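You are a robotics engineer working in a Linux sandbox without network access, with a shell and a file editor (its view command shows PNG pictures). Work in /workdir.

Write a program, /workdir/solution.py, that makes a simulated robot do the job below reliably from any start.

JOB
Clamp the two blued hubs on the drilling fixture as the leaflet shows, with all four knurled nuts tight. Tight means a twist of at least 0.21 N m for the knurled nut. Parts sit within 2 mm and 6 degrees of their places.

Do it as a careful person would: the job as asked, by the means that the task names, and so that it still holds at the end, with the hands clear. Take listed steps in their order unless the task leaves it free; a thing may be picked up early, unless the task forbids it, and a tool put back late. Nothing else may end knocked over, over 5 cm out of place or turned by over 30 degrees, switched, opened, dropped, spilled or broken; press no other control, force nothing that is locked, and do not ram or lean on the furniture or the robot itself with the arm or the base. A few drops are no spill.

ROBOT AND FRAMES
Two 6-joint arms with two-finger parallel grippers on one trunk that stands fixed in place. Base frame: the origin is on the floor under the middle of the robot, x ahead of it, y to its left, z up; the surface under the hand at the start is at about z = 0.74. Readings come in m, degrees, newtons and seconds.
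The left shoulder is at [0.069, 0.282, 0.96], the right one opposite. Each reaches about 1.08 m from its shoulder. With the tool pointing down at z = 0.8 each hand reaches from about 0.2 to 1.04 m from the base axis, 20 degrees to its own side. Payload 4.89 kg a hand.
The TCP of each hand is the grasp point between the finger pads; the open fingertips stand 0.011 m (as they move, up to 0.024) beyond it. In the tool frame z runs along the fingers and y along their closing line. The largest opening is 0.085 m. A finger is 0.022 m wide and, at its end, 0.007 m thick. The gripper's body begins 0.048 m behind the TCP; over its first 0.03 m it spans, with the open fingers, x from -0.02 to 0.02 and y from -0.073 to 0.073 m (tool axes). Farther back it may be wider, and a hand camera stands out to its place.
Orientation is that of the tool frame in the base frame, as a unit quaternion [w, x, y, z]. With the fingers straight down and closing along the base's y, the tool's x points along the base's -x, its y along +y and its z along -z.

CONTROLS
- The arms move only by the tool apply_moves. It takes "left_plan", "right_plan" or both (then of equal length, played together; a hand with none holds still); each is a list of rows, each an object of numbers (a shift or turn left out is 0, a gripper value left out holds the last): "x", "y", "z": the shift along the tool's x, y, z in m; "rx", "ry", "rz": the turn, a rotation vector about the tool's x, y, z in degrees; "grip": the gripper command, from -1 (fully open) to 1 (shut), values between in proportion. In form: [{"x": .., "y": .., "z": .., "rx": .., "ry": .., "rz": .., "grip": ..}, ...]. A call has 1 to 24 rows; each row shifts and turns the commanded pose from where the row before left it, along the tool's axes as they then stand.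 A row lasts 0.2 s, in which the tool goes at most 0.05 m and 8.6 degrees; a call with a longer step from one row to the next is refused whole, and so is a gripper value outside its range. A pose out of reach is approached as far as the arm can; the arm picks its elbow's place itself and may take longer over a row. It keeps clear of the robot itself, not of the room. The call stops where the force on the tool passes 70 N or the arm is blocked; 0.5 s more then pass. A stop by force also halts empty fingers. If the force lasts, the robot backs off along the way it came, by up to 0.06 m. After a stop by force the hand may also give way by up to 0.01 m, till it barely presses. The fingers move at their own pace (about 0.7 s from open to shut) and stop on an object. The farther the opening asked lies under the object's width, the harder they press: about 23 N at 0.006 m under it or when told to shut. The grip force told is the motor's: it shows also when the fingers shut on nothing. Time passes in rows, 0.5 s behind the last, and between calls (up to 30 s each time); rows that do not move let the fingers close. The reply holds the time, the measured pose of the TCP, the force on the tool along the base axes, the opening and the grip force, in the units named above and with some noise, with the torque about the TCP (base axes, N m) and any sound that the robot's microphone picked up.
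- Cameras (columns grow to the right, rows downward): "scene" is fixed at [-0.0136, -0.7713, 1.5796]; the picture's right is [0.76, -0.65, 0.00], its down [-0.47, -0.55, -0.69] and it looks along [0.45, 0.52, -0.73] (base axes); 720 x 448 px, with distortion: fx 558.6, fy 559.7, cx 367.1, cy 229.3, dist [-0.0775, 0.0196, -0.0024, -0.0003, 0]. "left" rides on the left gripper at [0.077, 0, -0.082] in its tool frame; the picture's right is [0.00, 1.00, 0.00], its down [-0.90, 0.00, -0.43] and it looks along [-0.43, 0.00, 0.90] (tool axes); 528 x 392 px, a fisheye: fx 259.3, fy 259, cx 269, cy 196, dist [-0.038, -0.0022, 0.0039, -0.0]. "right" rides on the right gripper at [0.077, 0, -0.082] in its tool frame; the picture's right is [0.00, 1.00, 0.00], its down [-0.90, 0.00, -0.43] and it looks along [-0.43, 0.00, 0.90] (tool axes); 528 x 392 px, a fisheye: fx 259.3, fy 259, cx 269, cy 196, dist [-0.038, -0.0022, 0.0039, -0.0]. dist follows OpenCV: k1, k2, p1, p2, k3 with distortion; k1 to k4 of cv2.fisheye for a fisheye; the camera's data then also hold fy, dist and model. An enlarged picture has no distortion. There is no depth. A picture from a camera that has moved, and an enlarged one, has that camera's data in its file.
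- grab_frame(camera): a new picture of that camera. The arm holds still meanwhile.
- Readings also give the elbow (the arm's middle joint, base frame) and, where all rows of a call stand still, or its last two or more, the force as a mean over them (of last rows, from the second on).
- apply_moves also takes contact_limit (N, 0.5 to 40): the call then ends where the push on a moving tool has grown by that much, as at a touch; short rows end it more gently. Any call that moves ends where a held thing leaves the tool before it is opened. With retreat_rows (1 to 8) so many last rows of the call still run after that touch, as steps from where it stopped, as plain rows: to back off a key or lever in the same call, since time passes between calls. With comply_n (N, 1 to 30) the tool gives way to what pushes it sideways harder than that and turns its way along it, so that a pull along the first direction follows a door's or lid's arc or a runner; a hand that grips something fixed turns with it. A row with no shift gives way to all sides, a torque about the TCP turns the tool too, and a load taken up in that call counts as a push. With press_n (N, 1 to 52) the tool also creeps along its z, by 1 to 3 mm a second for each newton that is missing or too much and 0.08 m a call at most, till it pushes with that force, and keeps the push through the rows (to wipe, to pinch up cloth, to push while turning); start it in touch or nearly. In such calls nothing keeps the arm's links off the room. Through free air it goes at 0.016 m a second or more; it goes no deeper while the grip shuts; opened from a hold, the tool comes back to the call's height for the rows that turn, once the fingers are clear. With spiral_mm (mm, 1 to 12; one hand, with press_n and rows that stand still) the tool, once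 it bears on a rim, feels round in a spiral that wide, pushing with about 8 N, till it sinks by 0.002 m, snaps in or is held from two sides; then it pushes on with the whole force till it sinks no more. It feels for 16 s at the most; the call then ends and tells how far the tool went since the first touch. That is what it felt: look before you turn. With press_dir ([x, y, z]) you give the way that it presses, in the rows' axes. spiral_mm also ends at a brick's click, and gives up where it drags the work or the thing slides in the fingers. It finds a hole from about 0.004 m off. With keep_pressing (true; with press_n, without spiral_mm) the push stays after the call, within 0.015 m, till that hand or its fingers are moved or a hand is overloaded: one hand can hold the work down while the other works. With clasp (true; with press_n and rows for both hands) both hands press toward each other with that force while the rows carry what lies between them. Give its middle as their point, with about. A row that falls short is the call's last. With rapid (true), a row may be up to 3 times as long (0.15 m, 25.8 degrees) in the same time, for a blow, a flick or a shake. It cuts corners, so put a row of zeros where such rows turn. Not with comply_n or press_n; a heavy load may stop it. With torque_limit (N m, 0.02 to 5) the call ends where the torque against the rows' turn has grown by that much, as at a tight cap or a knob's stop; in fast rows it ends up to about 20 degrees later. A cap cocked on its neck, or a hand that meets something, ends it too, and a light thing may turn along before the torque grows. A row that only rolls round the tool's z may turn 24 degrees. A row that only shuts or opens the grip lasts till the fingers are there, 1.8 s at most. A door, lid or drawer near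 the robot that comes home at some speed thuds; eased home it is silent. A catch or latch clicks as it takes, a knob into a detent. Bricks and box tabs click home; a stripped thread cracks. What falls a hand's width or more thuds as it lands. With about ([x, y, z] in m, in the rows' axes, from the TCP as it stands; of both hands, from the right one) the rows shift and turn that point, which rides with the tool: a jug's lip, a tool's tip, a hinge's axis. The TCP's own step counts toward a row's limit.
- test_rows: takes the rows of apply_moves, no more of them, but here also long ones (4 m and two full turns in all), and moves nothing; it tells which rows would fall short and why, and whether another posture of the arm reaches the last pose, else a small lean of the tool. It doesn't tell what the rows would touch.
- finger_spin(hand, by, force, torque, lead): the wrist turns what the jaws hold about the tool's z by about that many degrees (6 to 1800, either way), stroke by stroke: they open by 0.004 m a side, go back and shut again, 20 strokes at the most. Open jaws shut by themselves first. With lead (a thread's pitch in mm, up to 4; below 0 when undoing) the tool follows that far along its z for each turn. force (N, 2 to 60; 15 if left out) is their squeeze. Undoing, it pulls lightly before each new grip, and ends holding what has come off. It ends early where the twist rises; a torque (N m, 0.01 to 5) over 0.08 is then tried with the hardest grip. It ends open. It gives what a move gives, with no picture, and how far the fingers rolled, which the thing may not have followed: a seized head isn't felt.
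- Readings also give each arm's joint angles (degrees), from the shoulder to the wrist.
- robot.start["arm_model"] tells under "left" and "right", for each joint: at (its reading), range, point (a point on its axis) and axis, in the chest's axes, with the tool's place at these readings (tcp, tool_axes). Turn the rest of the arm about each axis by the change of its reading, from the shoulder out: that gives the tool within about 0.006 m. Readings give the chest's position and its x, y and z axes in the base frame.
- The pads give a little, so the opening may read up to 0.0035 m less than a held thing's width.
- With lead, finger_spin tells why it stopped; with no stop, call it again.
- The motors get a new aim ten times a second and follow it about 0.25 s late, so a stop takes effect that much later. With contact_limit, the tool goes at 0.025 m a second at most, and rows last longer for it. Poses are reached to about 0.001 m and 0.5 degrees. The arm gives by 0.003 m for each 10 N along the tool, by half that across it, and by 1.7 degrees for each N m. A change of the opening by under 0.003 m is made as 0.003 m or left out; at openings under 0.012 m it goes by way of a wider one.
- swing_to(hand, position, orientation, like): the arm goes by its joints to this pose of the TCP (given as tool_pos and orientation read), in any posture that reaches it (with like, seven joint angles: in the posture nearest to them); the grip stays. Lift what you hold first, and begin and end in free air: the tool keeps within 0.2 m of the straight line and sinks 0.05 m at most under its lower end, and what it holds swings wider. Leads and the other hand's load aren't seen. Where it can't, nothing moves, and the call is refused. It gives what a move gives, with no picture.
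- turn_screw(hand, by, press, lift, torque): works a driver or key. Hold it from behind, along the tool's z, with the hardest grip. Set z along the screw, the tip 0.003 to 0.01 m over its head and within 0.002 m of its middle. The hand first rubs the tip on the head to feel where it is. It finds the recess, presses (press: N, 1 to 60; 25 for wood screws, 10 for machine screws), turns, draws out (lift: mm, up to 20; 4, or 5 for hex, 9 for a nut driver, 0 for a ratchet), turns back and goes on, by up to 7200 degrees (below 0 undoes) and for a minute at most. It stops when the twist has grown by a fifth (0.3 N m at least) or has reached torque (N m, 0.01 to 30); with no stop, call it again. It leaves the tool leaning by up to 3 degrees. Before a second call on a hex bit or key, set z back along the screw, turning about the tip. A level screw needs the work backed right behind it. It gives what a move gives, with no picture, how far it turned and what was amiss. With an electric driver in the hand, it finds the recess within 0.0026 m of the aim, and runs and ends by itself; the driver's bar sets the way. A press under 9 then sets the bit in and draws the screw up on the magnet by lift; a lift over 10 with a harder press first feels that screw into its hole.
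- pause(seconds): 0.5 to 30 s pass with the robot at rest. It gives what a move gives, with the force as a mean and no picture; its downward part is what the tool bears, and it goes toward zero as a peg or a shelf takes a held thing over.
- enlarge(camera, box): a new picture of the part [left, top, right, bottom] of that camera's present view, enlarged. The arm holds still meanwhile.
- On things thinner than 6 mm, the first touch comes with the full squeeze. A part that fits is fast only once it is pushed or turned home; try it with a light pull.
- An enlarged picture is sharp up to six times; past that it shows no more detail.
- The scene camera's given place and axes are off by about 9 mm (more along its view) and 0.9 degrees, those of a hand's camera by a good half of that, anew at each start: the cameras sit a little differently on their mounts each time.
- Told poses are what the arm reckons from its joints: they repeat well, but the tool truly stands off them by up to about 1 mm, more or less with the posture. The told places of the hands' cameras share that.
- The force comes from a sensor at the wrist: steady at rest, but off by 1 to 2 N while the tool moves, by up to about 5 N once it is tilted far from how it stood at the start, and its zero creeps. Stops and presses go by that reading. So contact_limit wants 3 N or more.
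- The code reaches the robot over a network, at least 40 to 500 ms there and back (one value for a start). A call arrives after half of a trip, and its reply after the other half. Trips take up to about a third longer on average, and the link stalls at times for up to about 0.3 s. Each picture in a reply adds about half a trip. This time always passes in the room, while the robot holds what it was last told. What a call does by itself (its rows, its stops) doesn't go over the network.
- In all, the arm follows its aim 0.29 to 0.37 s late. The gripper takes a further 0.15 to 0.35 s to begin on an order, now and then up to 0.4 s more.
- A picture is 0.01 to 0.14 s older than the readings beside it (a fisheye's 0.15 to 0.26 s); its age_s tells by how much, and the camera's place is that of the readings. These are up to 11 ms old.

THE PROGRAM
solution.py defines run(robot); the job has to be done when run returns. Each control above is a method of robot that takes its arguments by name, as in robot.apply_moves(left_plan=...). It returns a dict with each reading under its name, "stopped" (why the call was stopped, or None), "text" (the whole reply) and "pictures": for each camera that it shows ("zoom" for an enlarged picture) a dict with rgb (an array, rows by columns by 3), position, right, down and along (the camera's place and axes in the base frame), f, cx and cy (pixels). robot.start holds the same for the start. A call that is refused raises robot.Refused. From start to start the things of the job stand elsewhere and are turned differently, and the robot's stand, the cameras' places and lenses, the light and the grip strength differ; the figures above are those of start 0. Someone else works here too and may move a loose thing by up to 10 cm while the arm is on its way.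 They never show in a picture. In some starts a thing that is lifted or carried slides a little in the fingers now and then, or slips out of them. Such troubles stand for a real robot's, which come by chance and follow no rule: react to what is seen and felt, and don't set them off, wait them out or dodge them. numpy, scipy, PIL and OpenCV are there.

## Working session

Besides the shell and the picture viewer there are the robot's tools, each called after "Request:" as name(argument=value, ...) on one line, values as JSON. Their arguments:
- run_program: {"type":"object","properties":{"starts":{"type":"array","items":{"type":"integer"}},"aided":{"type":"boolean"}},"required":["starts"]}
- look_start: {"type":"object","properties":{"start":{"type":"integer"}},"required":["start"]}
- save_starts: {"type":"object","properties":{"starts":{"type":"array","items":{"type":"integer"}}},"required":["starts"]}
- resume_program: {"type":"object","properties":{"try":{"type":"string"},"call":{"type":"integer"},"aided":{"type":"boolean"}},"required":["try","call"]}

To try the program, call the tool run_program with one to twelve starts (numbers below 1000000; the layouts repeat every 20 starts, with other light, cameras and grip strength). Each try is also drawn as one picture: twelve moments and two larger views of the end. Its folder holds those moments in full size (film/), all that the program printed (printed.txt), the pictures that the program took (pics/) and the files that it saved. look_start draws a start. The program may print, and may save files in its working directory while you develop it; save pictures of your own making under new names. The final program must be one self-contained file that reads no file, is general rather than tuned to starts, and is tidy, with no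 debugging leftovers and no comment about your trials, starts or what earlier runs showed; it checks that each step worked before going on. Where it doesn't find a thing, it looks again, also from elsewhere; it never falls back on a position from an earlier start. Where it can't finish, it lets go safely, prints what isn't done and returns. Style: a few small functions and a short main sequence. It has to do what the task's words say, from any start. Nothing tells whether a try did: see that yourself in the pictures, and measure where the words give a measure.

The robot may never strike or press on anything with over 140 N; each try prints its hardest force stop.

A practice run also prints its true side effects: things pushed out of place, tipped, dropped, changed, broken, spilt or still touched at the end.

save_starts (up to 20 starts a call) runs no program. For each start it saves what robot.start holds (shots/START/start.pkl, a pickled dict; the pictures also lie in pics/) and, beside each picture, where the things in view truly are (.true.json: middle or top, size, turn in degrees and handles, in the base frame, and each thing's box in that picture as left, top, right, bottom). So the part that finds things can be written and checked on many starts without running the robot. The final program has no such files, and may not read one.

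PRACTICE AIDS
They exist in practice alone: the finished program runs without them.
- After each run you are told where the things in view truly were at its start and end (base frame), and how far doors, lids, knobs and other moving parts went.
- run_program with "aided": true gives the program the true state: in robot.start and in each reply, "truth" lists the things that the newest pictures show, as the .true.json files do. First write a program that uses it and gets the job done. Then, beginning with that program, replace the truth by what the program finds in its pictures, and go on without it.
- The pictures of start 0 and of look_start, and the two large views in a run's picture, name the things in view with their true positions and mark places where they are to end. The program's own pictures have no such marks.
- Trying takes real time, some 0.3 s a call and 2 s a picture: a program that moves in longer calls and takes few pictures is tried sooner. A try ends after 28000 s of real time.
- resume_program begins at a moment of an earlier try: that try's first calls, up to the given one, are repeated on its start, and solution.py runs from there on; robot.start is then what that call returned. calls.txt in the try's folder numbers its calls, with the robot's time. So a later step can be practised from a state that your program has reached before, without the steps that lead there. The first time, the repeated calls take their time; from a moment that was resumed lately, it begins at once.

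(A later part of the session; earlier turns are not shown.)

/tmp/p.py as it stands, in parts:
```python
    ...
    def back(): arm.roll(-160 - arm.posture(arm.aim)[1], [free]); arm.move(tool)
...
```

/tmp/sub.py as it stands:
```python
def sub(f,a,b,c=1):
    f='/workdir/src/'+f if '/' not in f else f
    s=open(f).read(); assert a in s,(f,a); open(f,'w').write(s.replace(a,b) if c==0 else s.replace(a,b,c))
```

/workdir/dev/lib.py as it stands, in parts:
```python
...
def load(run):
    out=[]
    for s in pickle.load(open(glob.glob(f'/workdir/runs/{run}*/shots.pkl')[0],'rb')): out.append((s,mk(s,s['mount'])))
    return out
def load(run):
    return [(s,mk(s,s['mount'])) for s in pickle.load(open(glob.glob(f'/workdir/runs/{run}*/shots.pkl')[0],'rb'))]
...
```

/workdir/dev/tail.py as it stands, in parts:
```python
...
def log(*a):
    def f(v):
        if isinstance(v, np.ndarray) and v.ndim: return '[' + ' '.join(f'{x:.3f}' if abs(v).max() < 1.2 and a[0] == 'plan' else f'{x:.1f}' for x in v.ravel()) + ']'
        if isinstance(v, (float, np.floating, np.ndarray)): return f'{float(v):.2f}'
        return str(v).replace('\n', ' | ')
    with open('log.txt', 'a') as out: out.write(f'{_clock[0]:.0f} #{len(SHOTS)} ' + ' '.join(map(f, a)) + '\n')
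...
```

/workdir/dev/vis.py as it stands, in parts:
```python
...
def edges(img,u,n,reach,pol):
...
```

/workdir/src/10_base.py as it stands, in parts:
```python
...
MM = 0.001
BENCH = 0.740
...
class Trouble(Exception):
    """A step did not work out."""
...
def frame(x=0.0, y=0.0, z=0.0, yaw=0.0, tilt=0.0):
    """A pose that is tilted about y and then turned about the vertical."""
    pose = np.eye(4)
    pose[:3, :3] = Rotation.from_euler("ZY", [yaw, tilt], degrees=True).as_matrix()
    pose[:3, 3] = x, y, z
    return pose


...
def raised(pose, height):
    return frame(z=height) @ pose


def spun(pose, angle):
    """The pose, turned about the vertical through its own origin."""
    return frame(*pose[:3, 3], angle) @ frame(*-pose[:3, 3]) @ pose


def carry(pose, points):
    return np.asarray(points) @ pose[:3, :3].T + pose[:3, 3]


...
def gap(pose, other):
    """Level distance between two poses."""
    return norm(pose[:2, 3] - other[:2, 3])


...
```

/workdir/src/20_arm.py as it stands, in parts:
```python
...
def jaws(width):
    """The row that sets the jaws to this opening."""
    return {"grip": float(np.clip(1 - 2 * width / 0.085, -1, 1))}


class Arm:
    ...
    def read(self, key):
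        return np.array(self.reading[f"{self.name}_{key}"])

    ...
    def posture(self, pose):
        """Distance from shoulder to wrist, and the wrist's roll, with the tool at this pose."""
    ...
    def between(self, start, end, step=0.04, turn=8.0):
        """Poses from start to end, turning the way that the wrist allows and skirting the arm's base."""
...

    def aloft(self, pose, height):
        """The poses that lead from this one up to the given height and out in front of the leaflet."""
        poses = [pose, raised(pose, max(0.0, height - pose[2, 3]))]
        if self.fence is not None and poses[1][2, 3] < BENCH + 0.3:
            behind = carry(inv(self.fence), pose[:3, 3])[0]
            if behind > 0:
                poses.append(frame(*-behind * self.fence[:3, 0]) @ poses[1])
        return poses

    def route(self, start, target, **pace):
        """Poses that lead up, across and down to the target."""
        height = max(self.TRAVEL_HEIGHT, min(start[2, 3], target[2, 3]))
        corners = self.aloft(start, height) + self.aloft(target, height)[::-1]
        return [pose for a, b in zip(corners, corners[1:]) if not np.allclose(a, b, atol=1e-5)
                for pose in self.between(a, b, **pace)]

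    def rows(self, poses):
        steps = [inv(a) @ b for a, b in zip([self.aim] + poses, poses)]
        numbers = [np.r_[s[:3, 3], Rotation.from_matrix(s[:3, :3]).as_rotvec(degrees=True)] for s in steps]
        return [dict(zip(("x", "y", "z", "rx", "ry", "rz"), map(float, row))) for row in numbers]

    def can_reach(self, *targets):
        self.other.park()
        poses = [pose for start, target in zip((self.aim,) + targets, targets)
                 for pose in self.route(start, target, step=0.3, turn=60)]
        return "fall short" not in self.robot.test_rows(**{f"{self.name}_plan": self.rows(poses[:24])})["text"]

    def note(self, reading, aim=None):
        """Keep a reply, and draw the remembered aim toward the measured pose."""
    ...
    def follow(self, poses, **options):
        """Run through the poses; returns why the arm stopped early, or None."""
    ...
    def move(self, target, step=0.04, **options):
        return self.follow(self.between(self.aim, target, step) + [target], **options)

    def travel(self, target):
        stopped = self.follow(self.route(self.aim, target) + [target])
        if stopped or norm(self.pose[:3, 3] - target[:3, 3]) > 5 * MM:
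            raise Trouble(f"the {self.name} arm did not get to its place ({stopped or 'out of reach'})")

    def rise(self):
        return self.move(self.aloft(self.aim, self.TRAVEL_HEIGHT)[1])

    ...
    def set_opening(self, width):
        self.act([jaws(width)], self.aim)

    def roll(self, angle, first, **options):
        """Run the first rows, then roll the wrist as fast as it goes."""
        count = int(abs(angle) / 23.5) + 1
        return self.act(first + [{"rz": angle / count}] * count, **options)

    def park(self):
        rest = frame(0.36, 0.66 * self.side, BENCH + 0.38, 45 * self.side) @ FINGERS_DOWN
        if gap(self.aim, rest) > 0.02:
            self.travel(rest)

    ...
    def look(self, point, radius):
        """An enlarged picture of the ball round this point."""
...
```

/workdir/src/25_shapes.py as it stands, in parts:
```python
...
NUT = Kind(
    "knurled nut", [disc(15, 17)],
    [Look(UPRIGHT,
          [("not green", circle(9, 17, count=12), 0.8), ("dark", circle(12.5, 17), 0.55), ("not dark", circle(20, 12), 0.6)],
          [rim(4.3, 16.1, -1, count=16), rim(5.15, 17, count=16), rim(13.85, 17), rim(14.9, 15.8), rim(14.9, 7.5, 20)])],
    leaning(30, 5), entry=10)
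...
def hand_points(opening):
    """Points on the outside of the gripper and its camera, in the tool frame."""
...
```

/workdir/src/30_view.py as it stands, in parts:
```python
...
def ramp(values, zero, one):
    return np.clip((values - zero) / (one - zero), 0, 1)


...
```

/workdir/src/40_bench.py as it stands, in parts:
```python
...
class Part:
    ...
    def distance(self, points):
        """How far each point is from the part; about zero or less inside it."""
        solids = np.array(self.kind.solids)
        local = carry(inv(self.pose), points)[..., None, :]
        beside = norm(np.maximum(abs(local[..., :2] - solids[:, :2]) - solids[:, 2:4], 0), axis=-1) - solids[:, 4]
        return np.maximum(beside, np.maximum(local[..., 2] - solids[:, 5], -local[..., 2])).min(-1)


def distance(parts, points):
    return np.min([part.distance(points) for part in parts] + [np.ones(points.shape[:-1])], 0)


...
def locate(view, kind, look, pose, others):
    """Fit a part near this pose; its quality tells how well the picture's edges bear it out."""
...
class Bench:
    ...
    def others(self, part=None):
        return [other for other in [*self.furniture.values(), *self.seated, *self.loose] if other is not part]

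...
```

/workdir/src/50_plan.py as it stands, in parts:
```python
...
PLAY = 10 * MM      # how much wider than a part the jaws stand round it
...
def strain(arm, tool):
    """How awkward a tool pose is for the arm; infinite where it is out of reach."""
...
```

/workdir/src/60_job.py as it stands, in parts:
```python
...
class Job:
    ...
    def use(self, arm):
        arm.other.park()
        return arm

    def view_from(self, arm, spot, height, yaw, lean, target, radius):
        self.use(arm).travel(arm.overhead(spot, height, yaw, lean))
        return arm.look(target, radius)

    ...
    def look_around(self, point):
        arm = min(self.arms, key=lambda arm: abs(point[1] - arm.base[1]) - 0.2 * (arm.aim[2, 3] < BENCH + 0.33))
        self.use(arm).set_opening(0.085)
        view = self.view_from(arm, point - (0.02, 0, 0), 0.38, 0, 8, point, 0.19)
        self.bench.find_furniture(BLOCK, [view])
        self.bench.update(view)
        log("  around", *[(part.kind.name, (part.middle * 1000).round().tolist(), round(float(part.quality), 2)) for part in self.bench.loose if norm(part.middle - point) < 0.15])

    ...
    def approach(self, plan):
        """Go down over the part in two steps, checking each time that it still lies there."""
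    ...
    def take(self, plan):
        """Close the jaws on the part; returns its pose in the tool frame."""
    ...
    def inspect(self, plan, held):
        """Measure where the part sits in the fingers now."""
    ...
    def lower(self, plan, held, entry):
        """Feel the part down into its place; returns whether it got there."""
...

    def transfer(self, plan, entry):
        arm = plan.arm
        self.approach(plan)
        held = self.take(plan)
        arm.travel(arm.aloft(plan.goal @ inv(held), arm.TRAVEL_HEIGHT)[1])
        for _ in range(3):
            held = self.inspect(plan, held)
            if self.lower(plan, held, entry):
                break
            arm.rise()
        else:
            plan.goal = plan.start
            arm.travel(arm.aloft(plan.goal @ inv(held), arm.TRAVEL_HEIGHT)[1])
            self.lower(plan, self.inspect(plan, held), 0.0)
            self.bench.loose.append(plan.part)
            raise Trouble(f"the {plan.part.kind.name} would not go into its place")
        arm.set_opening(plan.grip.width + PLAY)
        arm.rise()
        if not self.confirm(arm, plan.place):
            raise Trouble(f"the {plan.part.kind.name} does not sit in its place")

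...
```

```bash
cd /workdir; sed -n '62,97p' runs/022_start42/calls.txt | tr '\n' ';'; echo; python3 - <<'E'
import json,glob
for f in sorted(glob.glob('/workdir/shots/2/pics/*.true.json')):
    t=json.load(open(f)); print(f, t.keys())
    for x in t['things']: print('  ',{k:v for k,v in x.items() if k!='box'})
E
```

```text
62 130.8 s enlarge;63 132.8 s apply_moves;64 135.5 s apply_moves;65 137.3 s apply_moves;66 138.7 s apply_moves;67 138.8 s enlarge;68 144.6 s apply_moves;69 146.3 s apply_moves;70 151.9 s apply_moves;71 153.5 s apply_moves;72 155.3 s apply_moves;73 157.3 s apply_moves;74 161.7 s apply_moves;75 165.8 s apply_moves;76 167.0 s apply_moves;77 171.4 s apply_moves;78 175.7 s apply_moves;79 176.9 s apply_moves;80 181.2 s apply_moves;81 185.7 s apply_moves;82 186.9 s apply_moves;83 191.5 s apply_moves;84 195.8 s apply_moves;85 197.0 s apply_moves;86 201.3 s apply_moves;87 205.5 s apply_moves;88 206.7 s apply_moves;89 211.1 s apply_moves;90 215.4 s apply_moves;91 216.6 s apply_moves;92 216.7 s grab_frame;93 224.0 s apply_moves;94 225.4 s apply_moves;95 225.5 s grab_frame;96 227.6 s apply_moves;97 228.8 s apply_moves;
/workdir/shots/2/pics/000_left.true.json dict_keys(['time_s', 'things'])
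   {'name': 'nest ring', 'centre': [0.385, 0.128, 0.756], 'size': [0.058, 0.058, 0.032], 'yaw': -118.0, 'tilt': 0, 'foot_top_z': [0.74, 0.772]}
   {'name': 'blued hub', 'centre': [0.45, -0.372, 0.776], 'size': [0.066, 0.066, 0.072], 'yaw': -88.0, 'tilt': 0, 'foot_top_z': [0.74, 0.812]}
   {'name': 'nest ring', 'centre': [0.573, 0.37, 0.756], 'size': [0.058, 0.058, 0.032], 'yaw': 29.0, 'tilt': 0, 'foot_top_z': [0.74, 0.772]}
   {'name': 'blued hub', 'centre': [0.39, -0.488, 0.776], 'size': [0.066, 0.066, 0.072], 'yaw': 53.0, 'tilt': 0, 'foot_top_z': [0.74, 0.812]}
   {'name': 'heel post', 'centre': [0.671, 0.098, 0.765], 'size': [0.018, 0.018, 0.05], 'yaw': 44.0, 'tilt': 0, 'foot_top_z': [0.74, 0.79]}
   {'name': 'strap clamp', 'centre': [0.381, -0.281, 0.746], 'size': [0.025, 0.076, 0.012], 'yaw': 155.0, 'tilt': 0, 'foot_top_z': [0.74, 0.752]}
   {'name': 'thick washer', 'centre': [0.547, 0.214, 0.768], 'size': [0.023, 0.023, 0.005], 'yaw': -93.0, 'tilt': 0, 'foot_top_z': [0.766, 0.771]}
   {'name': 'heel post', 'centre': [0.8, 0.171, 0.765], 'size': [0.018, 0.018, 0.05], 'yaw': 113.0, 'tilt': 0, 'foot_top_z': [0.74, 0.79]}
   {'name': 'strap clamp', 'centre': [0.634, -0.379, 0.746], 'size': [0.025, 0.076, 0.012], 'yaw': 87.0, 'tilt': 0, 'foot_top_z': [0.74, 0.752]}
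   {'name': 'thick washer', 'centre': [0.544, 0.164, 0.768], 'size': [0.023, 0.023, 0.005], 'yaw': -93.0, 'tilt': 0, 'foot_top_z': [0.766, 0.771]}
   {'name': 'heel post', 'centre': [0.399, -0.021, 0.765], 'size': [0.018, 0.018, 0.05], 'yaw': 2.0, 'tilt': 0, 'foot_top_z': [0.74, 0.79]}
   {'name': 'strap clamp', 'centre': [0.605, -0.525, 0.746], 'size': [0.025, 0.076, 0.012], 'yaw': 10.0, 'tilt': 0, 'foot_top_z': [0.74, 0.752]}
   {'name': 'thick washer', 'centre': [0.541, 0.114, 0.768], 'size': [0.023, 0.023, 0.005], 'yaw': -93.0, 'tilt': 0, 'foot_top_z': [0.766, 0.771]}
   {'name': 'heel post', 'centre': [0.468, 0.112, 0.765], 'size': [0.018, 0.018, 0.05], 'yaw': -7.0, 'tilt': 0, 'foot_top_z': [0.74, 0.79]}
   {'name': 'strap clamp', 'centre': [0.805, -0.426, 0.746], 'size': [0.025, 0.076, 0.012], 'yaw': 97.0, 'tilt': 0, 'foot_top_z': [0.74, 0.752]}
   {'name': 'thick washer', 'centre': [0.539, 0.064, 0.768], 'size': [0.023, 0.023, 0.005], 'yaw': -93.0, 'tilt': 0, 'foot_top_z': [0.766, 0.771]}
/workdir/shots/2/pics/000_right.true.json dict_keys(['time_s', 'things'])
   {'name': 'nest ring', 'centre': [0.385, 0.128, 0.756], 'size': [0.058, 0.058, 0.032], 'yaw': -118.0, 'tilt': 0, 'foot_top_z': [0.74, 0.772]}
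   {'name': 'blued hub', 'centre': [0.45, -0.372, 0.776], 'size': [0.066, 0.066, 0.072], 'yaw': -88.0, 'tilt': 0, 'foot_top_z': [0.74, 0.812]}
   {'name': 'nest ring', 'centre': [0.573, 0.37, 0.756], 'size': [0.058, 0.058, 0.032], 'yaw': 29.0, 'tilt': 0, 'foot_top_z': [0.74, 0.772]}
   {'name': 'blued hub', 'centre': [0.39, -0.488, 0.776], 'size': [0.066, 0.066, 0.072], 'yaw': 53.0, 'tilt': 0, 'foot_top_z': [0.74, 0.812]}
   {'name': 'heel post', 'centre': [0.671, 0.098, 0.765], 'size': [0.018, 0.018, 0.05], 'yaw': 44.0, 'tilt': 0, 'foot_top_z': [0.74, 0.79]}
   {'name': 'strap clamp', 'centre': [0.381, -0.281, 0.746], 'size': [0.025, 0.076, 0.012], 'yaw': 155.0, 'tilt': 0, 'foot_top_z': [0.74, 0.752]}
   {'name': 'thick washer', 'centre': [0.547, 0.214, 0.768], 'size': [0.023, 0.023, 0.005], 'yaw': -93.0, 'tilt': 0, 'foot_top_z': [0.766, 0.771]}
   {'name': 'heel post', 'centre': [0.8, 0.171, 0.765], 'size': [0.018, 0.018, 0.05], 'yaw': 113.0, 'tilt': 0, 'foot_top_z': [0.74, 0.79]}
   {'name': 'strap clamp', 'centre': [0.634, -0.379, 0.746], 'size': [0.025, 0.076, 0.012], 'yaw': 87.0, 'tilt': 0, 'foot_top_z': [0.74, 0.752]}
   {'name': 'thick washer', 'centre': [0.544, 0.164, 0.768], 'size': [0.023, 0.023, 0.005], 'yaw': -93.0, 'tilt': 0, 'foot_top_z': [0.766, 0.771]}
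   {'name': 'heel post', 'centre': [0.399, -0.021, 0.765], 'size': [0.018, 0.018, 0.05], 'yaw': 2.0, 'tilt': 0, 'foot_top_z': [0.74, 0.79]}
   {'name': 'strap clamp', 'centre': [0.605, -0.525, 0.746], 'size': [0.025, 0.076, 0.012], 'yaw': 10.0, 'tilt': 0, 'foot_top_z': [0.74, 0.752]}
   {'name': 'thick washer', 'centre': [0.541, 0.114, 0.768], 'size': [0.023, 0.023, 0.005], 'yaw': -93.0, 'tilt': 0, 'foot_top_z': [0.766, 0.771]}
   {'name': 'heel post', 'centre': [0.468, 0.112, 0.765], 'size': [0.018, 0.018, 0.05], 'yaw': -7.0, 'tilt': 0, 'foot_top_z': [0.74, 0.79]}
   {'name': 'strap clamp', 'centre': [0.805, -0.426, 0.746], 'size': [0.025, 0.076, 0.012], 'yaw': 97.0, 'tilt': 0, 'foot_top_z': [0.74, 0.752]}
   {'name': 'thick washer', 'centre': [0.539, 0.064, 0.768], 'size': [0.023, 0.023, 0.005], 'yaw': -93.0, 'tilt': 0, 'foot_top_z': [0.766, 0.771]}
/workdir/shots/2/pics/000_scene.true.json dict_keys(['time_s', 'things'])
   {'name': 'nest ring', 'centre': [0.385, 0.128, 0.756], 'size': [0.058, 0.058, 0.032], 'yaw': -118.0, 'tilt': 0, 'foot_top_z': [0.74, 0.772]}
   {'name': 'blued hub', 'centre': [0.45, -0.372, 0.776], 'size': [0.066, 0.066, 0.072], 'yaw': -88.0, 'tilt': 0, 'foot_top_z': [0.74, 0.812]}
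   {'name': 'nest ring', 'centre': [0.573, 0.37, 0.756], 'size': [0.058, 0.058, 0.032], 'yaw': 29.0, 'tilt': 0, 'foot_top_z': [0.74, 0.772]}
   {'name': 'blued hub', 'centre': [0.39, -0.488, 0.776], 'size': [0.066, 0.066, 0.072], 'yaw': 53.0, 'tilt': 0, 'foot_top_z': [0.74, 0.812]}
   {'name': 'heel post', 'centre': [0.671, 0.098, 0.765], 'size': [0.018, 0.018, 0.05], 'yaw': 44.0, 'tilt': 0, 'foot_top_z': [0.74, 0.79]}
   {'name': 'strap clamp', 'centre': [0.381, -0.281, 0.746], 'size': [0.025, 0.076, 0.012], 'yaw': 155.0, 'tilt': 0, 'foot_top_z': [0.74, 0.752]}
   {'name': 'thick washer', 'centre': [0.547, 0.214, 0.768], 'size': [0.023, 0.023, 0.005], 'yaw': -93.0, 'tilt': 0, 'foot_top_z': [0.766, 0.771]}
   {'name': 'heel post', 'centre': [0.8, 0.171, 0.765], 'size': [0.018, 0.018, 0.05], 'yaw': 113.0, 'tilt': 0, 'foot_top_z': [0.74, 0.79]}
   {'name': 'strap clamp', 'centre': [0.634, -0.379, 0.746], 'size': [0.025, 0.076, 0.012], 'yaw': 87.0, 'tilt': 0, 'foot_top_z': [0.74, 0.752]}
   {'name': 'thick washer', 'centre': [0.544, 0.164, 0.768], 'size': [0.023, 0.023, 0.005], 'yaw': -93.0, 'tilt': 0, 'foot_top_z': [0.766, 0.771]}
   {'name': 'heel post', 'centre': [0.399, -0.021, 0.765], 'size': [0.018, 0.018, 0.05], 'yaw': 2.0, 'tilt': 0, 'foot_top_z': [0.74, 0.79]}
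   {'name': 'strap clamp', 'centre': [0.605, -0.525, 0.746], 'size': [0.025, 0.076, 0.012], 'yaw': 10.0, 'tilt': 0, 'foot_top_z': [0.74, 0.752]}
   {'name': 'thick washer', 'centre': [0.541, 0.114, 0.768], 'size': [0.023, 0.023, 0.005], 'yaw': -93.0, 'tilt': 0, 'foot_top_z': [0.766, 0.771]}
   {'name': 'heel post', 'centre': [0.468, 0.112, 0.765], 'size': [0.018, 0.018, 0.05], 'yaw': -7.0, 'tilt': 0, 'foot_top_z': [0.74, 0.79]}
   {'name': 'strap clamp', 'centre': [0.805, -0.426, 0.746], 'size': [0.025, 0.076, 0.012], 'yaw': 97.0, 'tilt': 0, 'foot_top_z': [0.74, 0.752]}
   {'name': 'thick washer', 'centre': [0.539, 0.064, 0.768], 'size': [0.023, 0.023, 0.005], 'yaw': -93.0, 'tilt': 0, 'foot_top_z': [0.766, 0.771]}
```

```bash
cd /workdir; cat > solution.py <<'E'
import numpy as np
def run(robot):
    H='left'
    def mv(rows,**k): return robot.apply_moves(left_plan=rows,**k)
    def g(w): return {'grip':1-2*w/0.085}
    def yaw():
        r=robot.enlarge(camera=H,box=[225,240,313,328]); t=r['truth']; t=t['things'] if isinstance(t,dict) else t
        return [x['yaw'] for x in t if 'nut' in x['name'] and x['centre'][2]>.8]
    out=open('log.txt','w')
    def P(*a): out.write(' '.join(map(str,a))+'\n'); out.flush()
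    r=mv([g(.04)]+[{'rz':-20}]*5+[{},{}]); z=r['left_moment'][2]; P('zero',z,yaw())
    r=mv([g(.021)]+[{'rz':20}]*4+[{},{}]); P(80,r['left_moment'][2]-z,yaw())
    a=80
    for k in range(50):
        r=mv([{'rz':2},{},{}]); a+=2; P(a,round(r['left_moment'][2]-z,3),r['left_grip_force'],r['left_grip_width'],yaw())
    for rep in range(3):
        r=mv([g(.04)]+[{'rz':-20}]*3+[{},{}]); z=r['left_moment'][2]; P('zero',z,yaw())
        r=mv([g(.021),{},{}]); s=[round(r['left_moment'][2]-z,2)]
        for k in range(30):
            r=mv([{'rz':2},{},{}]); s.append(round(r['left_moment'][2]-z,2))
        P(s,yaw())
    r=mv([g(.04)]+[{'rz':-20}]*3+[{},{}])
    r=robot.finger_spin(hand=H,by=120,force=60,torque=0.3,lead=1.25); P(r['stopped'],r['text'][-400:],yaw())
    r=robot.finger_spin(hand=H,by=120,force=60,torque=0.3); P(r['stopped'],r['text'][-400:],yaw())
    r=robot.finger_spin(hand=H,by=120,force=60,torque=0.24); P(r['stopped'],r['text'][-400:],yaw())
    r=mv([g(.021)]+[{'rz':23}]*5+[g(.04)]); P('fast',yaw())
E
```

```text
(no output)
```

Request:
resume_program(try="022_start42", call=95, aided=true)

```text
start 42: the program ran to its end; ended at 463 s after 215 calls; force stops 0; side effects: none; picture: runs/023_start42/film.png
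truly, at the start (base frame, m): nest ring middle [0.385, 0.128, 0.756], turned -118.0 degrees; blued hub middle [0.45, -0.372, 0.776], turned -88.0 degrees; nest ring middle [0.573, 0.369, 0.756], turned 29.0 degrees; blued hub middle [0.39, -0.489, 0.776], turned 53.0 degrees; heel post middle [0.671, 0.098, 0.765], turned 44.0 degrees; strap clamp middle [0.381, -0.281, 0.746], turned 155.0 degrees; thick washer middle [0.547, 0.213, 0.768], turned -93.0 degrees; heel post middle [0.8, 0.171, 0.765], turned 113.0 degrees; strap clamp middle [0.633, -0.379, 0.746], turned 86.0 degrees; thick washer middle [0.544, 0.164, 0.768], turned -93.0 degrees; heel post middle [0.399, -0.021, 0.765], turned 2.0 degrees; strap clamp middle [0.604, -0.525, 0.746], turned 10.0 degrees; thick washer middle [0.542, 0.114, 0.768], turned -93.0 degrees; heel post middle [0.468, 0.112, 0.765], turned -7.0 degrees; strap clamp middle [0.805, -0.426, 0.746], turned 97.0 degrees; thick washer middle [0.539, 0.064, 0.768], turned -93.0 degrees
truly, at the end (base frame, m): nest ring middle [0.385, 0.128, 0.756], turned -118.0 degrees; blued hub middle [0.45, -0.372, 0.776], turned -88.0 degrees; nest ring middle [0.573, 0.369, 0.756], turned 29.0 degrees; blued hub middle [0.39, -0.489, 0.776], turned 53.0 degrees; heel post middle [0.671, 0.098, 0.765], turned 44.0 degrees; strap clamp middle [0.381, -0.281, 0.746], turned 155.0 degrees; thick washer middle [0.547, 0.213, 0.768], turned -93.0 degrees; heel post middle [0.8, 0.171, 0.765], turned 113.0 degrees; strap clamp middle [0.633, -0.379, 0.746], turned 86.0 degrees; thick washer middle [0.544, 0.164, 0.768], turned -93.0 degrees; heel post middle [0.399, -0.021, 0.765], turned 2.0 degrees; strap clamp middle [0.604, -0.525,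 0.746], turned 10.0 degrees; thick washer middle [0.542, 0.114, 0.768], turned -93.0 degrees; heel post middle [0.468, 0.112, 0.765], turned -7.0 degrees; strap clamp middle [0.805, -0.426, 0.746], turned 97.0 degrees; thick washer middle [0.539, 0.064, 0.768], turned -93.0 degrees
```

```bash
cd /workdir; cat runs/023_start42/log.txt | cut -c1-700
```

```text
zero 0.01 []
80 0.0 []
82 0.0 0.1 0.0207 []
84 0.0 0.1 0.0207 []
86 0.0 0.2 0.0207 []
88 0.0 0.1 0.0207 []
90 -0.01 0.1 0.0207 []
92 -0.01 0.1 0.0207 []
94 -0.01 0.0 0.0207 []
96 -0.01 0.2 0.0207 []
98 0.01 0.1 0.0207 []
100 0.01 0.1 0.0207 []
102 -0.01 0.0 0.0207 []
104 0.01 0.1 0.0207 []
106 0.0 0.0 0.0207 []
108 -0.02 0.0 0.0207 []
110 0.0 0.1 0.0207 []
112 0.0 0.1 0.0207 []
114 -0.01 0.1 0.0207 []
116 0.0 0.1 0.0207 []
118 -0.01 0.1 0.0207 []
120 0.0 0.1 0.0207 []
122 0.0 0.0 0.0207 []
124 0.0 0.1 0.0207 []
126 0.0 0.1 0.0207 []
128 -0.01 0.1 0.0207 []
130 0.0 0.1 0.0207 []
132 0.0 0.1 0.0207 []
134 0.01 0.0 0.0207 []
136 0.0 0.1 0.0207 []
138 0.0 0.1 0.0207 []
140 0.0 0.1 0.0207 []
142 -0.01 0.0 0.0207 []
144 0.0 0.1 0.0207 []
146 -0.01 0.0 0.0207 []
148 0.01 0.0 0.0207 []
150 0.0 0.0 0.0207 []
152 -0.01 0.0 0.0207 []
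154 -0.01 0.0 0.0207 []
156 0.01 0.1 0.0207 []
158 0.0 0.0 0.0207 []
160 0.0 0.0 0.0207 []
162 -0.01 0.0 0.0207 []
164 -0.01 0.1 0.0207 []
166 0.0 0.0 0.0207 []
168 0.0 0.0 0.0207 []
170 -0.01 0.0 0.0207 []
172 0.0 0.1 0.0207 []
174 -0.01 0.1 0.0207 []
176 -0.01 0.1 0.0207 []
178 0.0 0.1 0.0207 []
180 -0.01 0.1 0.0207 []
zero 0.01 []
[0.0, 0.01, 0.01, -0.01, -0.02, 0.0, 0.0, 0.0, -0.01, -0.01, -0.01, -0.01, 0.0, 0.0, -0.01, -0.01, -0.01, 0.0, -0.01, -0.01, -0.01, -0.01, 0.0, -0.01, 0.0, 0.0, -0.01, 0.0, 0.0, -0.01, -0.01] []
zero 0.0 []
[0.0, 0.0, 0.0, -0.01, 0.0, 0.0, 0.0, 0.0, 0.0, 0.01, 0.0, 0.0, 0.01, 0.01, 0.02, -0.01, 0.01, 0.01, 0.01, 0.0, 0.01, 0.02, 0.02, 0.01, 0.01, -0.01, 0.0, 0.0, 0.0, -0.01, 0.0] []
zero 0.0 []
[0.0, 0.01, -0.01, 0.01, 0.02, 0.0, 0.01, 0.0, 0.0, 0.01, 0.0, 0.02, 0.02, 0.02, 0.0, 0.0, 0.0, 0.01, 0.01, 0.0, 0.01, 0.01, 0.0, 0.01, 0.0, 0.0, 0.01, 0.01, 0.01, 0.01, 0.01] []
the jaws are shut, and hold nothing ight_mean force: [0.44, 0.44, 0.25]
right_moment: [-0.07, 0.05, -0.01]
right_grip_width: 0.0403
right_grip_force: 0.2
right_joint angles: [9.1, 12.4, 0.0, 125.7, 138.2, 89.8, -49.9]
right_elbow: [0.149, -0.3991, 1.375]
chest position: [-0.0001, 0.0001, 0.9598]
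chest axes: [[1.0, 0.0, 0.0], [0.0, 1.0, 0.0], [0.0, 0.0, 1.0]]
fingers rolled: 0.0
strokes: 0
stopped: the jaws are shut, and hold nothing []
the jaws are shut, and hold nothing ight_mean force: [0.43, 0.45, 0.24]
right_moment: [-0.06, 0.03, -0.01]
right_grip_width: 0.0403
right_grip_force: 0.1
right_joint angles: [9.1, 12.4, 0.0, 125.7, 138.2, 89.8, -49.9]
right_elbow: [0.149, -0.3991, 1.375]
chest position: [-0.0001, 0.0001, 0.9598]
chest axes: [[1.0, 0.0, 0.0], [0.0, 1.0, 0.0], [0.0, 0.0, 1.0]]
fingers rolled: 0.0
strokes: 0
stopped: the jaws are shut, and hold nothing []
the jaws are shut, and hold nothing right_mean force: [0.44, 0.4, 0.22]
right_moment: [-0.08, 0.01, -0.01]
right_grip_width: 0.0403
right_grip_force: 0.0
right_joint angles: [9.1, 12.4, 0.0, 125.7, 138.2, 89.8, -49.9]
right_elbow: [0.149, -0.3991, 1.375]
chest position: [-0.0001, 0.0001, 0.9598]
chest axes: [[1.0, 0.0, 0.0], [0.0, 1.0, 0.0], [0.0, 0.0, 1.0]]
fingers rolled: 0.0
strokes: 0
stopped: the jaws are shut, and hold nothing []
fast []
```

```bash
cd /workdir; sed -i "s/H='left'/H='right'/; s/left_plan/right_plan/; s/left_moment/right_moment/g; s/left_grip/right_grip/g; s/r\['text'\]\[-400:\]/r['fingers rolled']/g" solution.py; grep -c left solution.py
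```

```text
0
```

Request:
resume_program(try="022_start42", call=95, aided=true)

```text
start 42: the program ran to its end; ended at 506 s after 215 calls; force stops 0; side effects: none; picture: runs/024_start42/film.png
truly, at the start (base frame, m): nest ring middle [0.385, 0.128, 0.756], turned -118.0 degrees; blued hub middle [0.45, -0.372, 0.776], turned -88.0 degrees; nest ring middle [0.573, 0.369, 0.756], turned 29.0 degrees; blued hub middle [0.39, -0.489, 0.776], turned 53.0 degrees; heel post middle [0.671, 0.098, 0.765], turned 44.0 degrees; strap clamp middle [0.381, -0.281, 0.746], turned 155.0 degrees; thick washer middle [0.547, 0.213, 0.768], turned -93.0 degrees; heel post middle [0.8, 0.171, 0.765], turned 113.0 degrees; strap clamp middle [0.633, -0.379, 0.746], turned 86.0 degrees; thick washer middle [0.544, 0.164, 0.768], turned -93.0 degrees; heel post middle [0.399, -0.021, 0.765], turned 2.0 degrees; strap clamp middle [0.604, -0.525, 0.746], turned 10.0 degrees; thick washer middle [0.542, 0.114, 0.768], turned -93.0 degrees; heel post middle [0.468, 0.112, 0.765], turned -7.0 degrees; strap clamp middle [0.805, -0.426, 0.746], turned 97.0 degrees; thick washer middle [0.539, 0.064, 0.768], turned -93.0 degrees
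truly, at the end (base frame, m): nest ring middle [0.385, 0.128, 0.756], turned -118.0 degrees; blued hub middle [0.45, -0.372, 0.776], turned -88.0 degrees; nest ring middle [0.573, 0.369, 0.756], turned 29.0 degrees; blued hub middle [0.39, -0.489, 0.776], turned 53.0 degrees; heel post middle [0.671, 0.098, 0.765], turned 44.0 degrees; strap clamp middle [0.381, -0.281, 0.746], turned 155.0 degrees; thick washer middle [0.547, 0.213, 0.768], turned -93.0 degrees; heel post middle [0.8, 0.171, 0.765], turned 113.0 degrees; strap clamp middle [0.633, -0.379, 0.746], turned 86.0 degrees; thick washer middle [0.544, 0.164, 0.768], turned -93.0 degrees; heel post middle [0.399, -0.021, 0.765], turned 2.0 degrees; strap clamp middle [0.604, -0.525, 0.746], turned 10.0 degrees; thick washer middle [0.542, 0.114, 0.768], turned -93.0 degrees; heel post middle [0.468, 0.112, 0.765], turned -7.0 degrees; strap clamp middle [0.805, -0.426, 0.746], turned 97.0 degrees; thick washer middle [0.539, 0.064, 0.768], turned -93.0 degrees
```

```bash
cd /workdir; cat runs/024_start42/log.txt | cut -c1-400 | tr '\n' ';'
```

```text
zero 0.01 [];80 0.019999999999999997 [];82 0.02 21.3 0.0288 [];84 0.03 21.5 0.0283 [];86 0.02 21.3 0.0283 [];88 0.02 21.8 0.0283 [];90 0.02 21.5 0.0283 [];92 0.03 22.0 0.0283 [];94 0.02 21.9 0.0283 [];96 0.03 21.6 0.0283 [];98 0.07 21.7 0.0283 [];100 0.09 21.7 0.0283 [];102 0.11 21.9 0.0283 [];104 0.13 21.9 0.0283 [];106 0.16 21.9 0.0283 [];108 0.18 21.1 0.0283 [];110 0.17 22.3 0.0283 [];112 0.22 21.8 0.0283 [];114 0.24 22.0 0.0283 [];116 0.27 21.3 0.0283 [];118 0.29 21.8 0.0288 [];120 0.26 22.1 0.0288 [];122 0.25 21.9 0.0288 [];124 0.27 22.6 0.0288 [];126 0.25 22.5 0.0288 [];128 0.25 22.6 0.0291 [];130 0.24 22.9 0.0291 [];132 0.18 22.5 0.0291 [];134 0.12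 23.6 0.0291 [];136 0.13 23.3 0.0291 [];138 0.14 23.7 0.0291 [];140 0.1 22.7 0.0291 [];142 0.09 22.7 0.0291 [];144 0.03 22.3 0.0288 [];146 0.01 22.1 0.0288 [];148 0.08 21.5 0.0283 [];150 0.16 21.0 0.0283 [];152 0.25 21.5 0.0283 [];154 0.34 21.8 0.0288 [];156 0.26 21.8 0.0288 [];158 0.22 22.8 0.0288 [];160 0.23 22.6 0.0291 [];162 0.2 23.0 0.0291 [];164 0.18 22.8 0.0291 [];166 0.18 23.0 0.0291 [];168 0.15 22.9 0.0291 [];170 0.11 23.4 0.0291 [];172 0.07 22.9 0.0291 [];174 0.06 22.0 0.0288 [];176 0.01 22.2 0.0288 [];178 0.07 21.4 0.0283 [];180 0.15 21.7 0.0283 [];zero -0.01 [];[0.04, 0.28, 0.32, 0.31, 0.22, 0.23, 0.22, 0.21, 0.16, 0.12, 0.15, 0.07, 0.09, 0.02, 0.08, 0.18, 0.28, 0.36, 0.26, 0.26, 0.26, 0.23, 0.22, 0.15, 0.15, 0.12, 0.08, 0.08, 0.02, 0.09, 0.18] [];zero 0.01 [];[0.01, 0.29, 0.34, 0.31, 0.23, 0.23, 0.21, 0.17, 0.12, 0.1, 0.08, 0.08, 0.06, 0.01, 0.08, 0.16, 0.27, 0.34, 0.27, 0.22, 0.24, 0.22, 0.22, 0.16, 0.14, 0.13, 0.08, 0.06, -0.01, 0.04, 0.12] [];zero -0.01 [];[0.03, 0.31, 0.28, 0.3, 0.24, 0.26, 0.2, 0.19, 0.18, 0.12, 0.12, 0.11, 0.06, 0.01, 0.09, 0.2, 0.29, 0.35, 0.26, 0.28, 0.25, 0.22, 0.2, 0.2, 0.16, 0.12, 0.1, 0.08, 0.04, 0.08, 0.16] [];the twist at the wrist rose to the torque asked for 0.0 [];the twist at the wrist rose to the torque asked for 0.0 [];the twist at the wrist rose to the torque asked for 0.0 [];fast [];
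```

```bash
cd /workdir; grep -B2 -A2 -E 'TROUBLE' runs/0*/log.txt | grep -v -E 'fit|confirm|lower' | grep -E -B1 -A2 'left the|fingers|did not get' | cut -c6-230 | head -60; ls runs | tr '\n' ' '
```

```text
021_start28/log.txt-144 #32   at [686.5 174.8 802.9] 68.80 {'stopped': None, 'time_s': 146.6, 'pictures': {}}
021_start28/log.txt-144 #32 ~~~~^^^^^^^ |   File "solution.py", line 1186, in run |     job.install(kind, job.places(kind, x, height)) |     ~~~~~~~~~~~^^^^^^^^^^^^^^^^^^^^^^^^^^^^^^^^^^^ |   File "solution.py", line 1160, in

021_start30/log.txt-547 #88 plan knurled nut left [0.635 0.268] 1.47 0 0 [0.502 0.015] True

021_start38/log.txt-268 #46 take None [0.1 -0.3 -0.0] 17.70 [0.1 -0.4 0.5]
021_start38/log.txt:268 #46 TROUBLE the right arm did not get to its place (stopped in row 8 (right hand): the held thing left the tool; the commanded pose is now the measured one)
021_start38/log.txt-268 #46   at [420.8 162.1 910.0] 9.60 {'stopped': None, 'time_s': 276.4, 'pictures': {}}
021_start38/log.txt-293 #47   around ('heel post', [287.0, 176.0, 765.0], 0.86) ('washer', [475.0, 135.0, 768.0], 0.89) ('washer', [476.0, 185.0, 768.0], 0.85) ('washer', [477.0, 235.0, 768.0], 0.89) ('washer', [477.0, 285.0,

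021_start38/log.txt-583 #84 take None [-0.4 -0.5 0.1] 21.10 [0.3 0.4 0.3]
021_start38/log.txt:583 #84 TROUBLE the left arm did not get to its place (stopped in row 5 (left hand): the held thing left the tool; the commanded pose is now the measured one)
021_start38/log.txt-583 #84   at [481.1 172.7 910.3] 13.60 {'stopped': None, 'time_s': 590.9, 'pictures': {}}
021_start38/log.txt-597 #85   around ('washer', [475.0, 135.0, 768.0], 0.97) ('washer', [475.0, 185.0, 768.0], 0.93) ('washer', [477.0, 285.0, 768.0], 0.96) ('knurled nut', [589.0, 177.0, 748.0], 0.85)
002_start0 003_start0 004_start0 005_start0 006_start0 007_start11 007_start12 007_start4 007_start8 008_start0 009_start1 010_start0 010_start8 011_start1 011_start10 011_start11 011_start12 011_start13 011_start2 011_start3 011_start4 011_start5 011_start6 011_start7 011_start9 012_start14 012_start15 012_start16 012_start17 012_start18 012_start19 013_start0 014_start0 015_start0 016_start0 017_start0 018_start0 019_start24 019_start28 019_start30 019_start37 020_start30 021_start24 021_start28 021_start30 021_start38 022_start28 022_start30 022_start41 022_start42 023_start42 024_start42 
```

View /workdir/runs/021_start38/film/05_290s.png

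```text
The path /workdir/runs/021_start38/film/05_290s.png does not exist. Please provide a valid path.
```

```bash
cd /workdir; ls runs/021_start38/film; cat runs/021_start28/log.txt | cut -c1-900 | tail -12; grep -h -B3 -A3 TROUBLE runs/014*/log.txt runs/014*/printed.txt | cut -c1-200 | head -20
```

```text
00_0s.png
01_42s.png
02_84s.png
03_130s.png
04_189s.png
05_270s.png
06_378s.png
07_537s.png
08_740s.png
09_865s.png
10_1015s.png
11_1186s.png
122 #28 take None [-0.2 -0.8 -0.6] 58.10 [0.1 -0.2 0.0]
129 #29   fit [0.3 0.4 -0.0 -0.0 0.0] 0.74
129 #29   fit [0.7 0.6 -0.7 -0.1 -0.0] 0.80
129 #29   fit [4.7 -0.9 -6.3 3.7 -0.0] 0.53
129 #29 lower [0.0 -0.0] False [0.5 -0.1 -0.1] [-1.1 -1.6 3.4]
138 #30 confirm [0.1 0.2] 0.86
138 #30 plan nest ring right [0.686 0.175] 9.11 0 0 [0.795 -0.164] True
144 #32 look [5.5 -0.1] [5.5 -0.1] 0.00 0.02
144 #32 TROUBLE the nest ring is not where it was
144 #32   at [686.5 174.8 802.9] 68.80 {'stopped': None, 'time_s': 146.6, 'pictures': {}}
144 #32 ~~~~^^^^^^^ |   File "solution.py", line 1186, in run |     job.install(kind, job.places(kind, x, height)) |     ~~~~~~~~~~~^^^^^^^^^^^^^^^^^^^^^^^^^^^^^^^^^^^ |   File "solution.py", line 1160, in install |     self.recover(plan) |     ~~~~~~~~~~~~^^^^^^ |   File "solution.py", line 1103, in recover |     self.look_around(np.r_[arm.pose[:2, 3], BENCH]) |     ~~~~~~~~~~~~~~~~^^^^^^^^^^^^^^^^^^^^^^^^^^^^^^^ |   File "solution.py", line 968, in look_around |     self.use(arm).set_opening(0.085) |     ~~~~~~~~^^^^^ |   File "solution.py", line 885, in use |     arm.other.park() |     ~~~~~~~~~~~~~~^^ |   File "solution.py", line 223, in park |     self.travel(rest, BENCH + 0.33) |     ~~~~~~~~~~~^^^^^^^^^^^^^^^^^^^^ |   File "solution.py", line 200, in travel |     raise Trouble(f"the {self.name}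 arm did not get to its place ({stopped or 'out of reach'})") | <run_path>.Trouble: the 
144 #32 real 241.27 cpu 14.67 MB 454.15 (-1, -1) (-1, -1)
```

View /workdir/runs/021_start38/film.png

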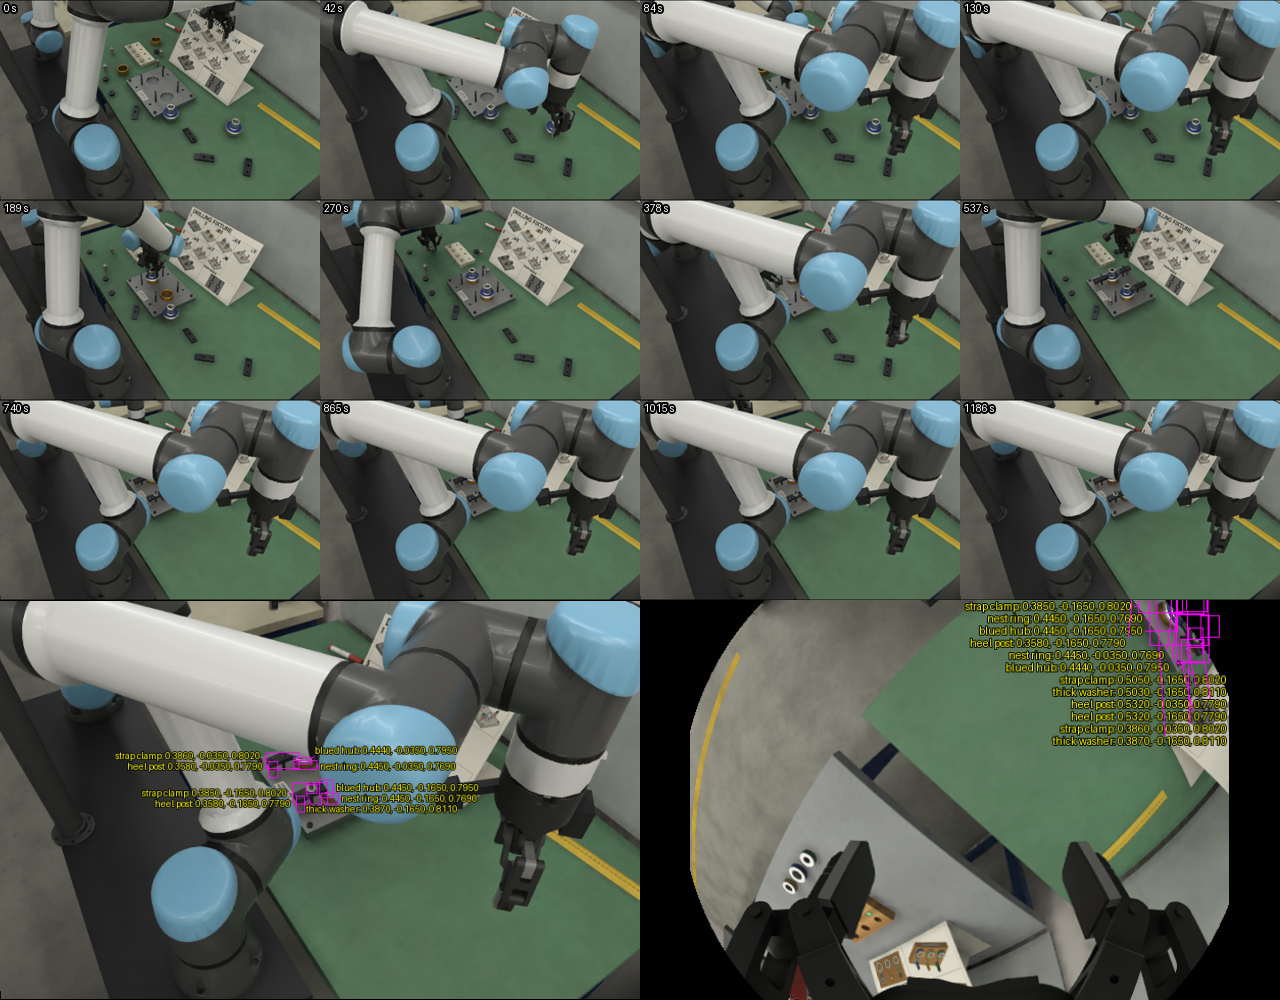

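```bash
cd /workdir; cat /tmp/sub.py; cp -r src /tmp/src_v021; python3 - <<'E'
exec(open('/tmp/sub.py').read())
A='/workdir/src/20_arm.py'
sub(A,'''        if self.fence is not None and poses[1][2, 3] < BENCH + 0.3:
            behind = carry(inv(self.fence), pose[:3, 3])[0]
            if behind > 0:
                poses.append(frame(*-behind * self.fence[:3, 0]) @ poses[1])
        return poses
''','''        if self.behind(pose) > 0 and poses[1][2, 3] < BENCH + 0.3:
            poses.append(frame(*-self.behind(pose) * self.fence[:3, 0]) @ poses[1])
        return poses
''')
sub(A,'''    def aloft(self, pose, height):''','''    def behind(self, pose):
        """How far the pose lies behind the leaflet's front edge."""
        return 0.0 if self.fence is None else max(0.0, carry(inv(self.fence), pose[:3, 3])[0])

    def aloft(self, pose, height):''')
sub(A,'''    def can_reach(self, *targets):
        self.other.park()
        poses = [pose for start, target in zip((self.aim,) + targets, targets)
                 for pose in self.route(start, target, step=0.3, turn=60)]
        return "fall short" not in self.robot.test_rows(**{f"{self.name}_plan": self.rows(poses[:24])})["text"]
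''','''    def can_follow(self, poses):
        self.other.park()
        return "fall short" not in self.robot.test_rows(**{f"{self.name}_plan": self.rows(poses[:24])})["text"]

    def can_reach(self, *targets):
        return self.can_follow([pose for start, target in zip((self.aim,) + targets, targets)
                                for pose in self.route(start, target, step=0.3, turn=60)])
''')
sub(A,'''    def travel(self, target):
        stopped = self.follow(self.route(self.aim, target) + [target])
        if stopped or norm(self.pose[:3, 3] - target[:3, 3]) > 5 * MM:
            raise Trouble(f"the {self.name} arm did not get to its place ({stopped or 'out of reach'})")
''','''    def go_along(self, poses):
        stopped = self.follow(poses + poses[-1:])
        if stopped or norm(self.pose[:3, 3] - poses[-1][:3, 3]) > 5 * MM:
            raise Trouble(f"the {self.name} arm did not get to its place ({stopped or 'out of reach'})")

    def travel(self, target):
        self.go_along(self.route(self.aim, target) or [target])
''')
sub('/workdir/src/10_base.py','''def spun(pose, angle):''','''def at_height(pose, height):
    return raised(pose, height - pose[2, 3])


def spun(pose, angle):''')
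open('/workdir/src/55_way.py','w').write('''# ---------------------------------------------------------------- choosing a way to carry a part

def bends(arm, poses):
    """The level path itself, and versions of it that swing out sideways where the arm may go."""
    shares = np.linspace(0, np.pi, len(poses))
    sideways = np.cross([0, 0, 1], poses[-1][:3, 3] - poses[0][:3, 3])
    yield poses
    for bow, wave in product((-0.3, -0.2, -0.1, 0.1, 0.2, 0.3), (-0.1, 0, 0.1)):
        shifts = bow * np.sin(shares) + wave * np.sin(2 * shares)
        bent = [frame(*sideways * shift) @ pose for shift, pose in zip(shifts, poses)]
        if max(map(arm.behind, bent)) <= max(map(arm.behind, poses)) and all(strain(arm, pose) < np.inf for pose in bent):
            yield bent


def exposure(bench, poses, held):
    """The length of a path, with stretches counting more where the part hangs over other things."""
    below = np.array([np.r_[(pose @ held)[:2, 3], BENCH + 2 * MM] for pose in poses])
    weights = 1 + 6 * ramp(distance(bench.others(), below), 0.06, 0.02)
    return norm(np.diff(below, axis=0), axis=1) @ weights[1:]


def skim(bench, poses, load):
    """The level path, lowered until the load's points just pass over everything."""
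    points = np.array([carry(pose, load) for pose in poses])
    lifts = BENCH + 32 * MM - points[..., 2].min(1)
    close = np.ones(len(poses), bool)
    while close.any():
        close[close] = distance(bench.others(), points[close] + lifts[close, None, None] * [0, 0, 1]).min(1) < 15 * MM
        lifts[close] += 5 * MM
    apart = abs(np.arange(len(poses)) - np.arange(len(poses))[:, None])
    return list(map(raised, poses, (lifts - 0.02 * np.maximum(apart - 1, 0)).max(1)))


def carrying_way(arm, bench, plan, held):
    """Poses that take a held part slowly to over its goal, low and over bare mat as far as may be."""
    start, end = (at_height(pose, arm.TRAVEL_HEIGHT) for pose in (arm.aim, plan.goal @ inv(held)))
    level = [start] + arm.route(start, end, step=0.02)
    shape = plan.part.kind.looks[0].edges[::3, 0]
    load = np.vstack([hand_points(plan.grip.width)[::2], carry(held, shape), carry(held, shape * [1, 1, 0])])
    low = skim(bench, min(bends(arm, level), key=lambda poses: exposure(bench, poses, held)), load)
    corners = low if arm.can_follow(low[::len(low) // 20 + 1]) else level
    return [pose for a, b in zip([arm.aim] + corners, corners) for pose in arm.between(a, b, step=0.025, turn=8.3)]
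''')
J='/workdir/src/60_job.py'
s=open(J).read()
a=s.index('    def transfer(self, plan, entry):')
s=s[:a]+'''    def seat(self, plan, held, entry):
        """Carry the held part to its goal and set it down there."""
        plan.arm.go_along(carrying_way(plan.arm, self.bench, plan, held))
        above = plan.arm.aim
        for _ in range(3):
            held = self.inspect(plan, held)
            if self.lower(plan, held, entry):
                return
            plan.arm.move(above, 0.015)
        raise Trouble(f"the {plan.part.kind.name} would not go into its place")

    def transfer(self, plan, entry):
        """Move a part from where it lies to its goal; one that cannot be seated there is put back."""
        self.approach(plan)
        held = self.take(plan)
        try:
            self.seat(plan, held, entry)
        except Trouble:
            plan.arm.note(self.robot.pause(seconds=1.5))
            if self.is_held(plan.arm, plan.grip):
                self.seat(replace(plan, goal=plan.start), held, 0.0)
                self.bench.loose.append(plan.part)
            raise
        finally:
            log("  at", plan.arm.pose[:3, 3] / MM, plan.arm.opening / MM, "from", plan.start[:3, 3] / MM)
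            plan.arm.set_opening(plan.grip.width + PLAY)
        plan.arm.rise()
        if not self.confirm(plan.arm, plan.place):
            raise Trouble(f"the {plan.part.kind.name} does not sit in its place")

    def confirm(self, arm, place):
        """Whether a look shows the part at this place."""
        view = arm.look(place.middle, 0.055)
        seen = locate(view, place.kind, place.look, place.pose, self.bench.others(place))
        log("confirm", (seen.pose - place.pose)[:2, 3] / MM, seen.quality)
        return seen.quality > 0.4 and gap(seen.pose, place.pose) < 3 * MM

    def recover(self, plan):
        """After a mishap: back off and look where the part has got to."""
        arm = plan.arm
        plan.part.failed.append(plan.grip)
        arm.set_opening(plan.grip.width + PLAY)
        arm.rise()
        point = np.r_[arm.pose[:2, 3], BENCH]
        lost = plan.part not in self.bench.loose and plan.arm.opening and getattr(self, "dropped", False)
        self.look_around(point)
        if lost:
            self.close_views(point)

    def close_views(self, point):
        arm = min(self.arms, key=lambda arm: abs(point[1] - arm.base[1]) - 0.2 * (arm.aim[2, 3] < BENCH + 0.33))
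        ahead = np.degrees(np.arctan2(*(point - arm.base)[1::-1]))
        return [self.view_from(arm, point - 0.08 * frame(yaw=ahead + yaw)[:3, 0], 0.3, ahead + yaw, 0, point, 0.12)
                for yaw in (-100, 0, 100)]

    # ------------------------------------------------------------ the nuts

    def tighten(self, nut, strokes):
        """Run a nut down its stud by long strokes of the wrist, until it bears the full twist."""
        grip = NUT.grips[0]
        tool = nut.pose @ grip.tool
        arm = self.use(min(self.arms, key=lambda arm: arm.posture(tool)[0] - 0.15 * (gap(arm.aim, tool) < 0.3)))
        tool = tool @ frame(yaw=-160 - arm.posture(tool)[1])
        arm.travel(at_height(tool, arm.TRAVEL_HEIGHT))
        arm.set_opening(grip.width + PLAY)
        arm.move(tool, 0.015)
        shut, free = jaws(grip.width - 9 * MM), jaws(grip.width + PLAY)
        for stroke in range(strokes + 4):
            bites = stroke >= strokes or arm.roll(322, [shut, {"z": 1.5 * MM}], torque_limit=0.2)
            log("stroke", bites and str(bites)[:20], arm.posture(arm.aim)[1], arm.opening / MM)
        raise Trouble("a nut did not come tight")
'''
open(J,'w').write(s)
E
```

```text
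def sub(f,a,b,c=1):
    f='/workdir/src/'+f if '/' not in f else f
    s=open(f).read(); assert a in s,(f,a); open(f,'w').write(s.replace(a,b) if c==0 else s.replace(a,b,c))
```

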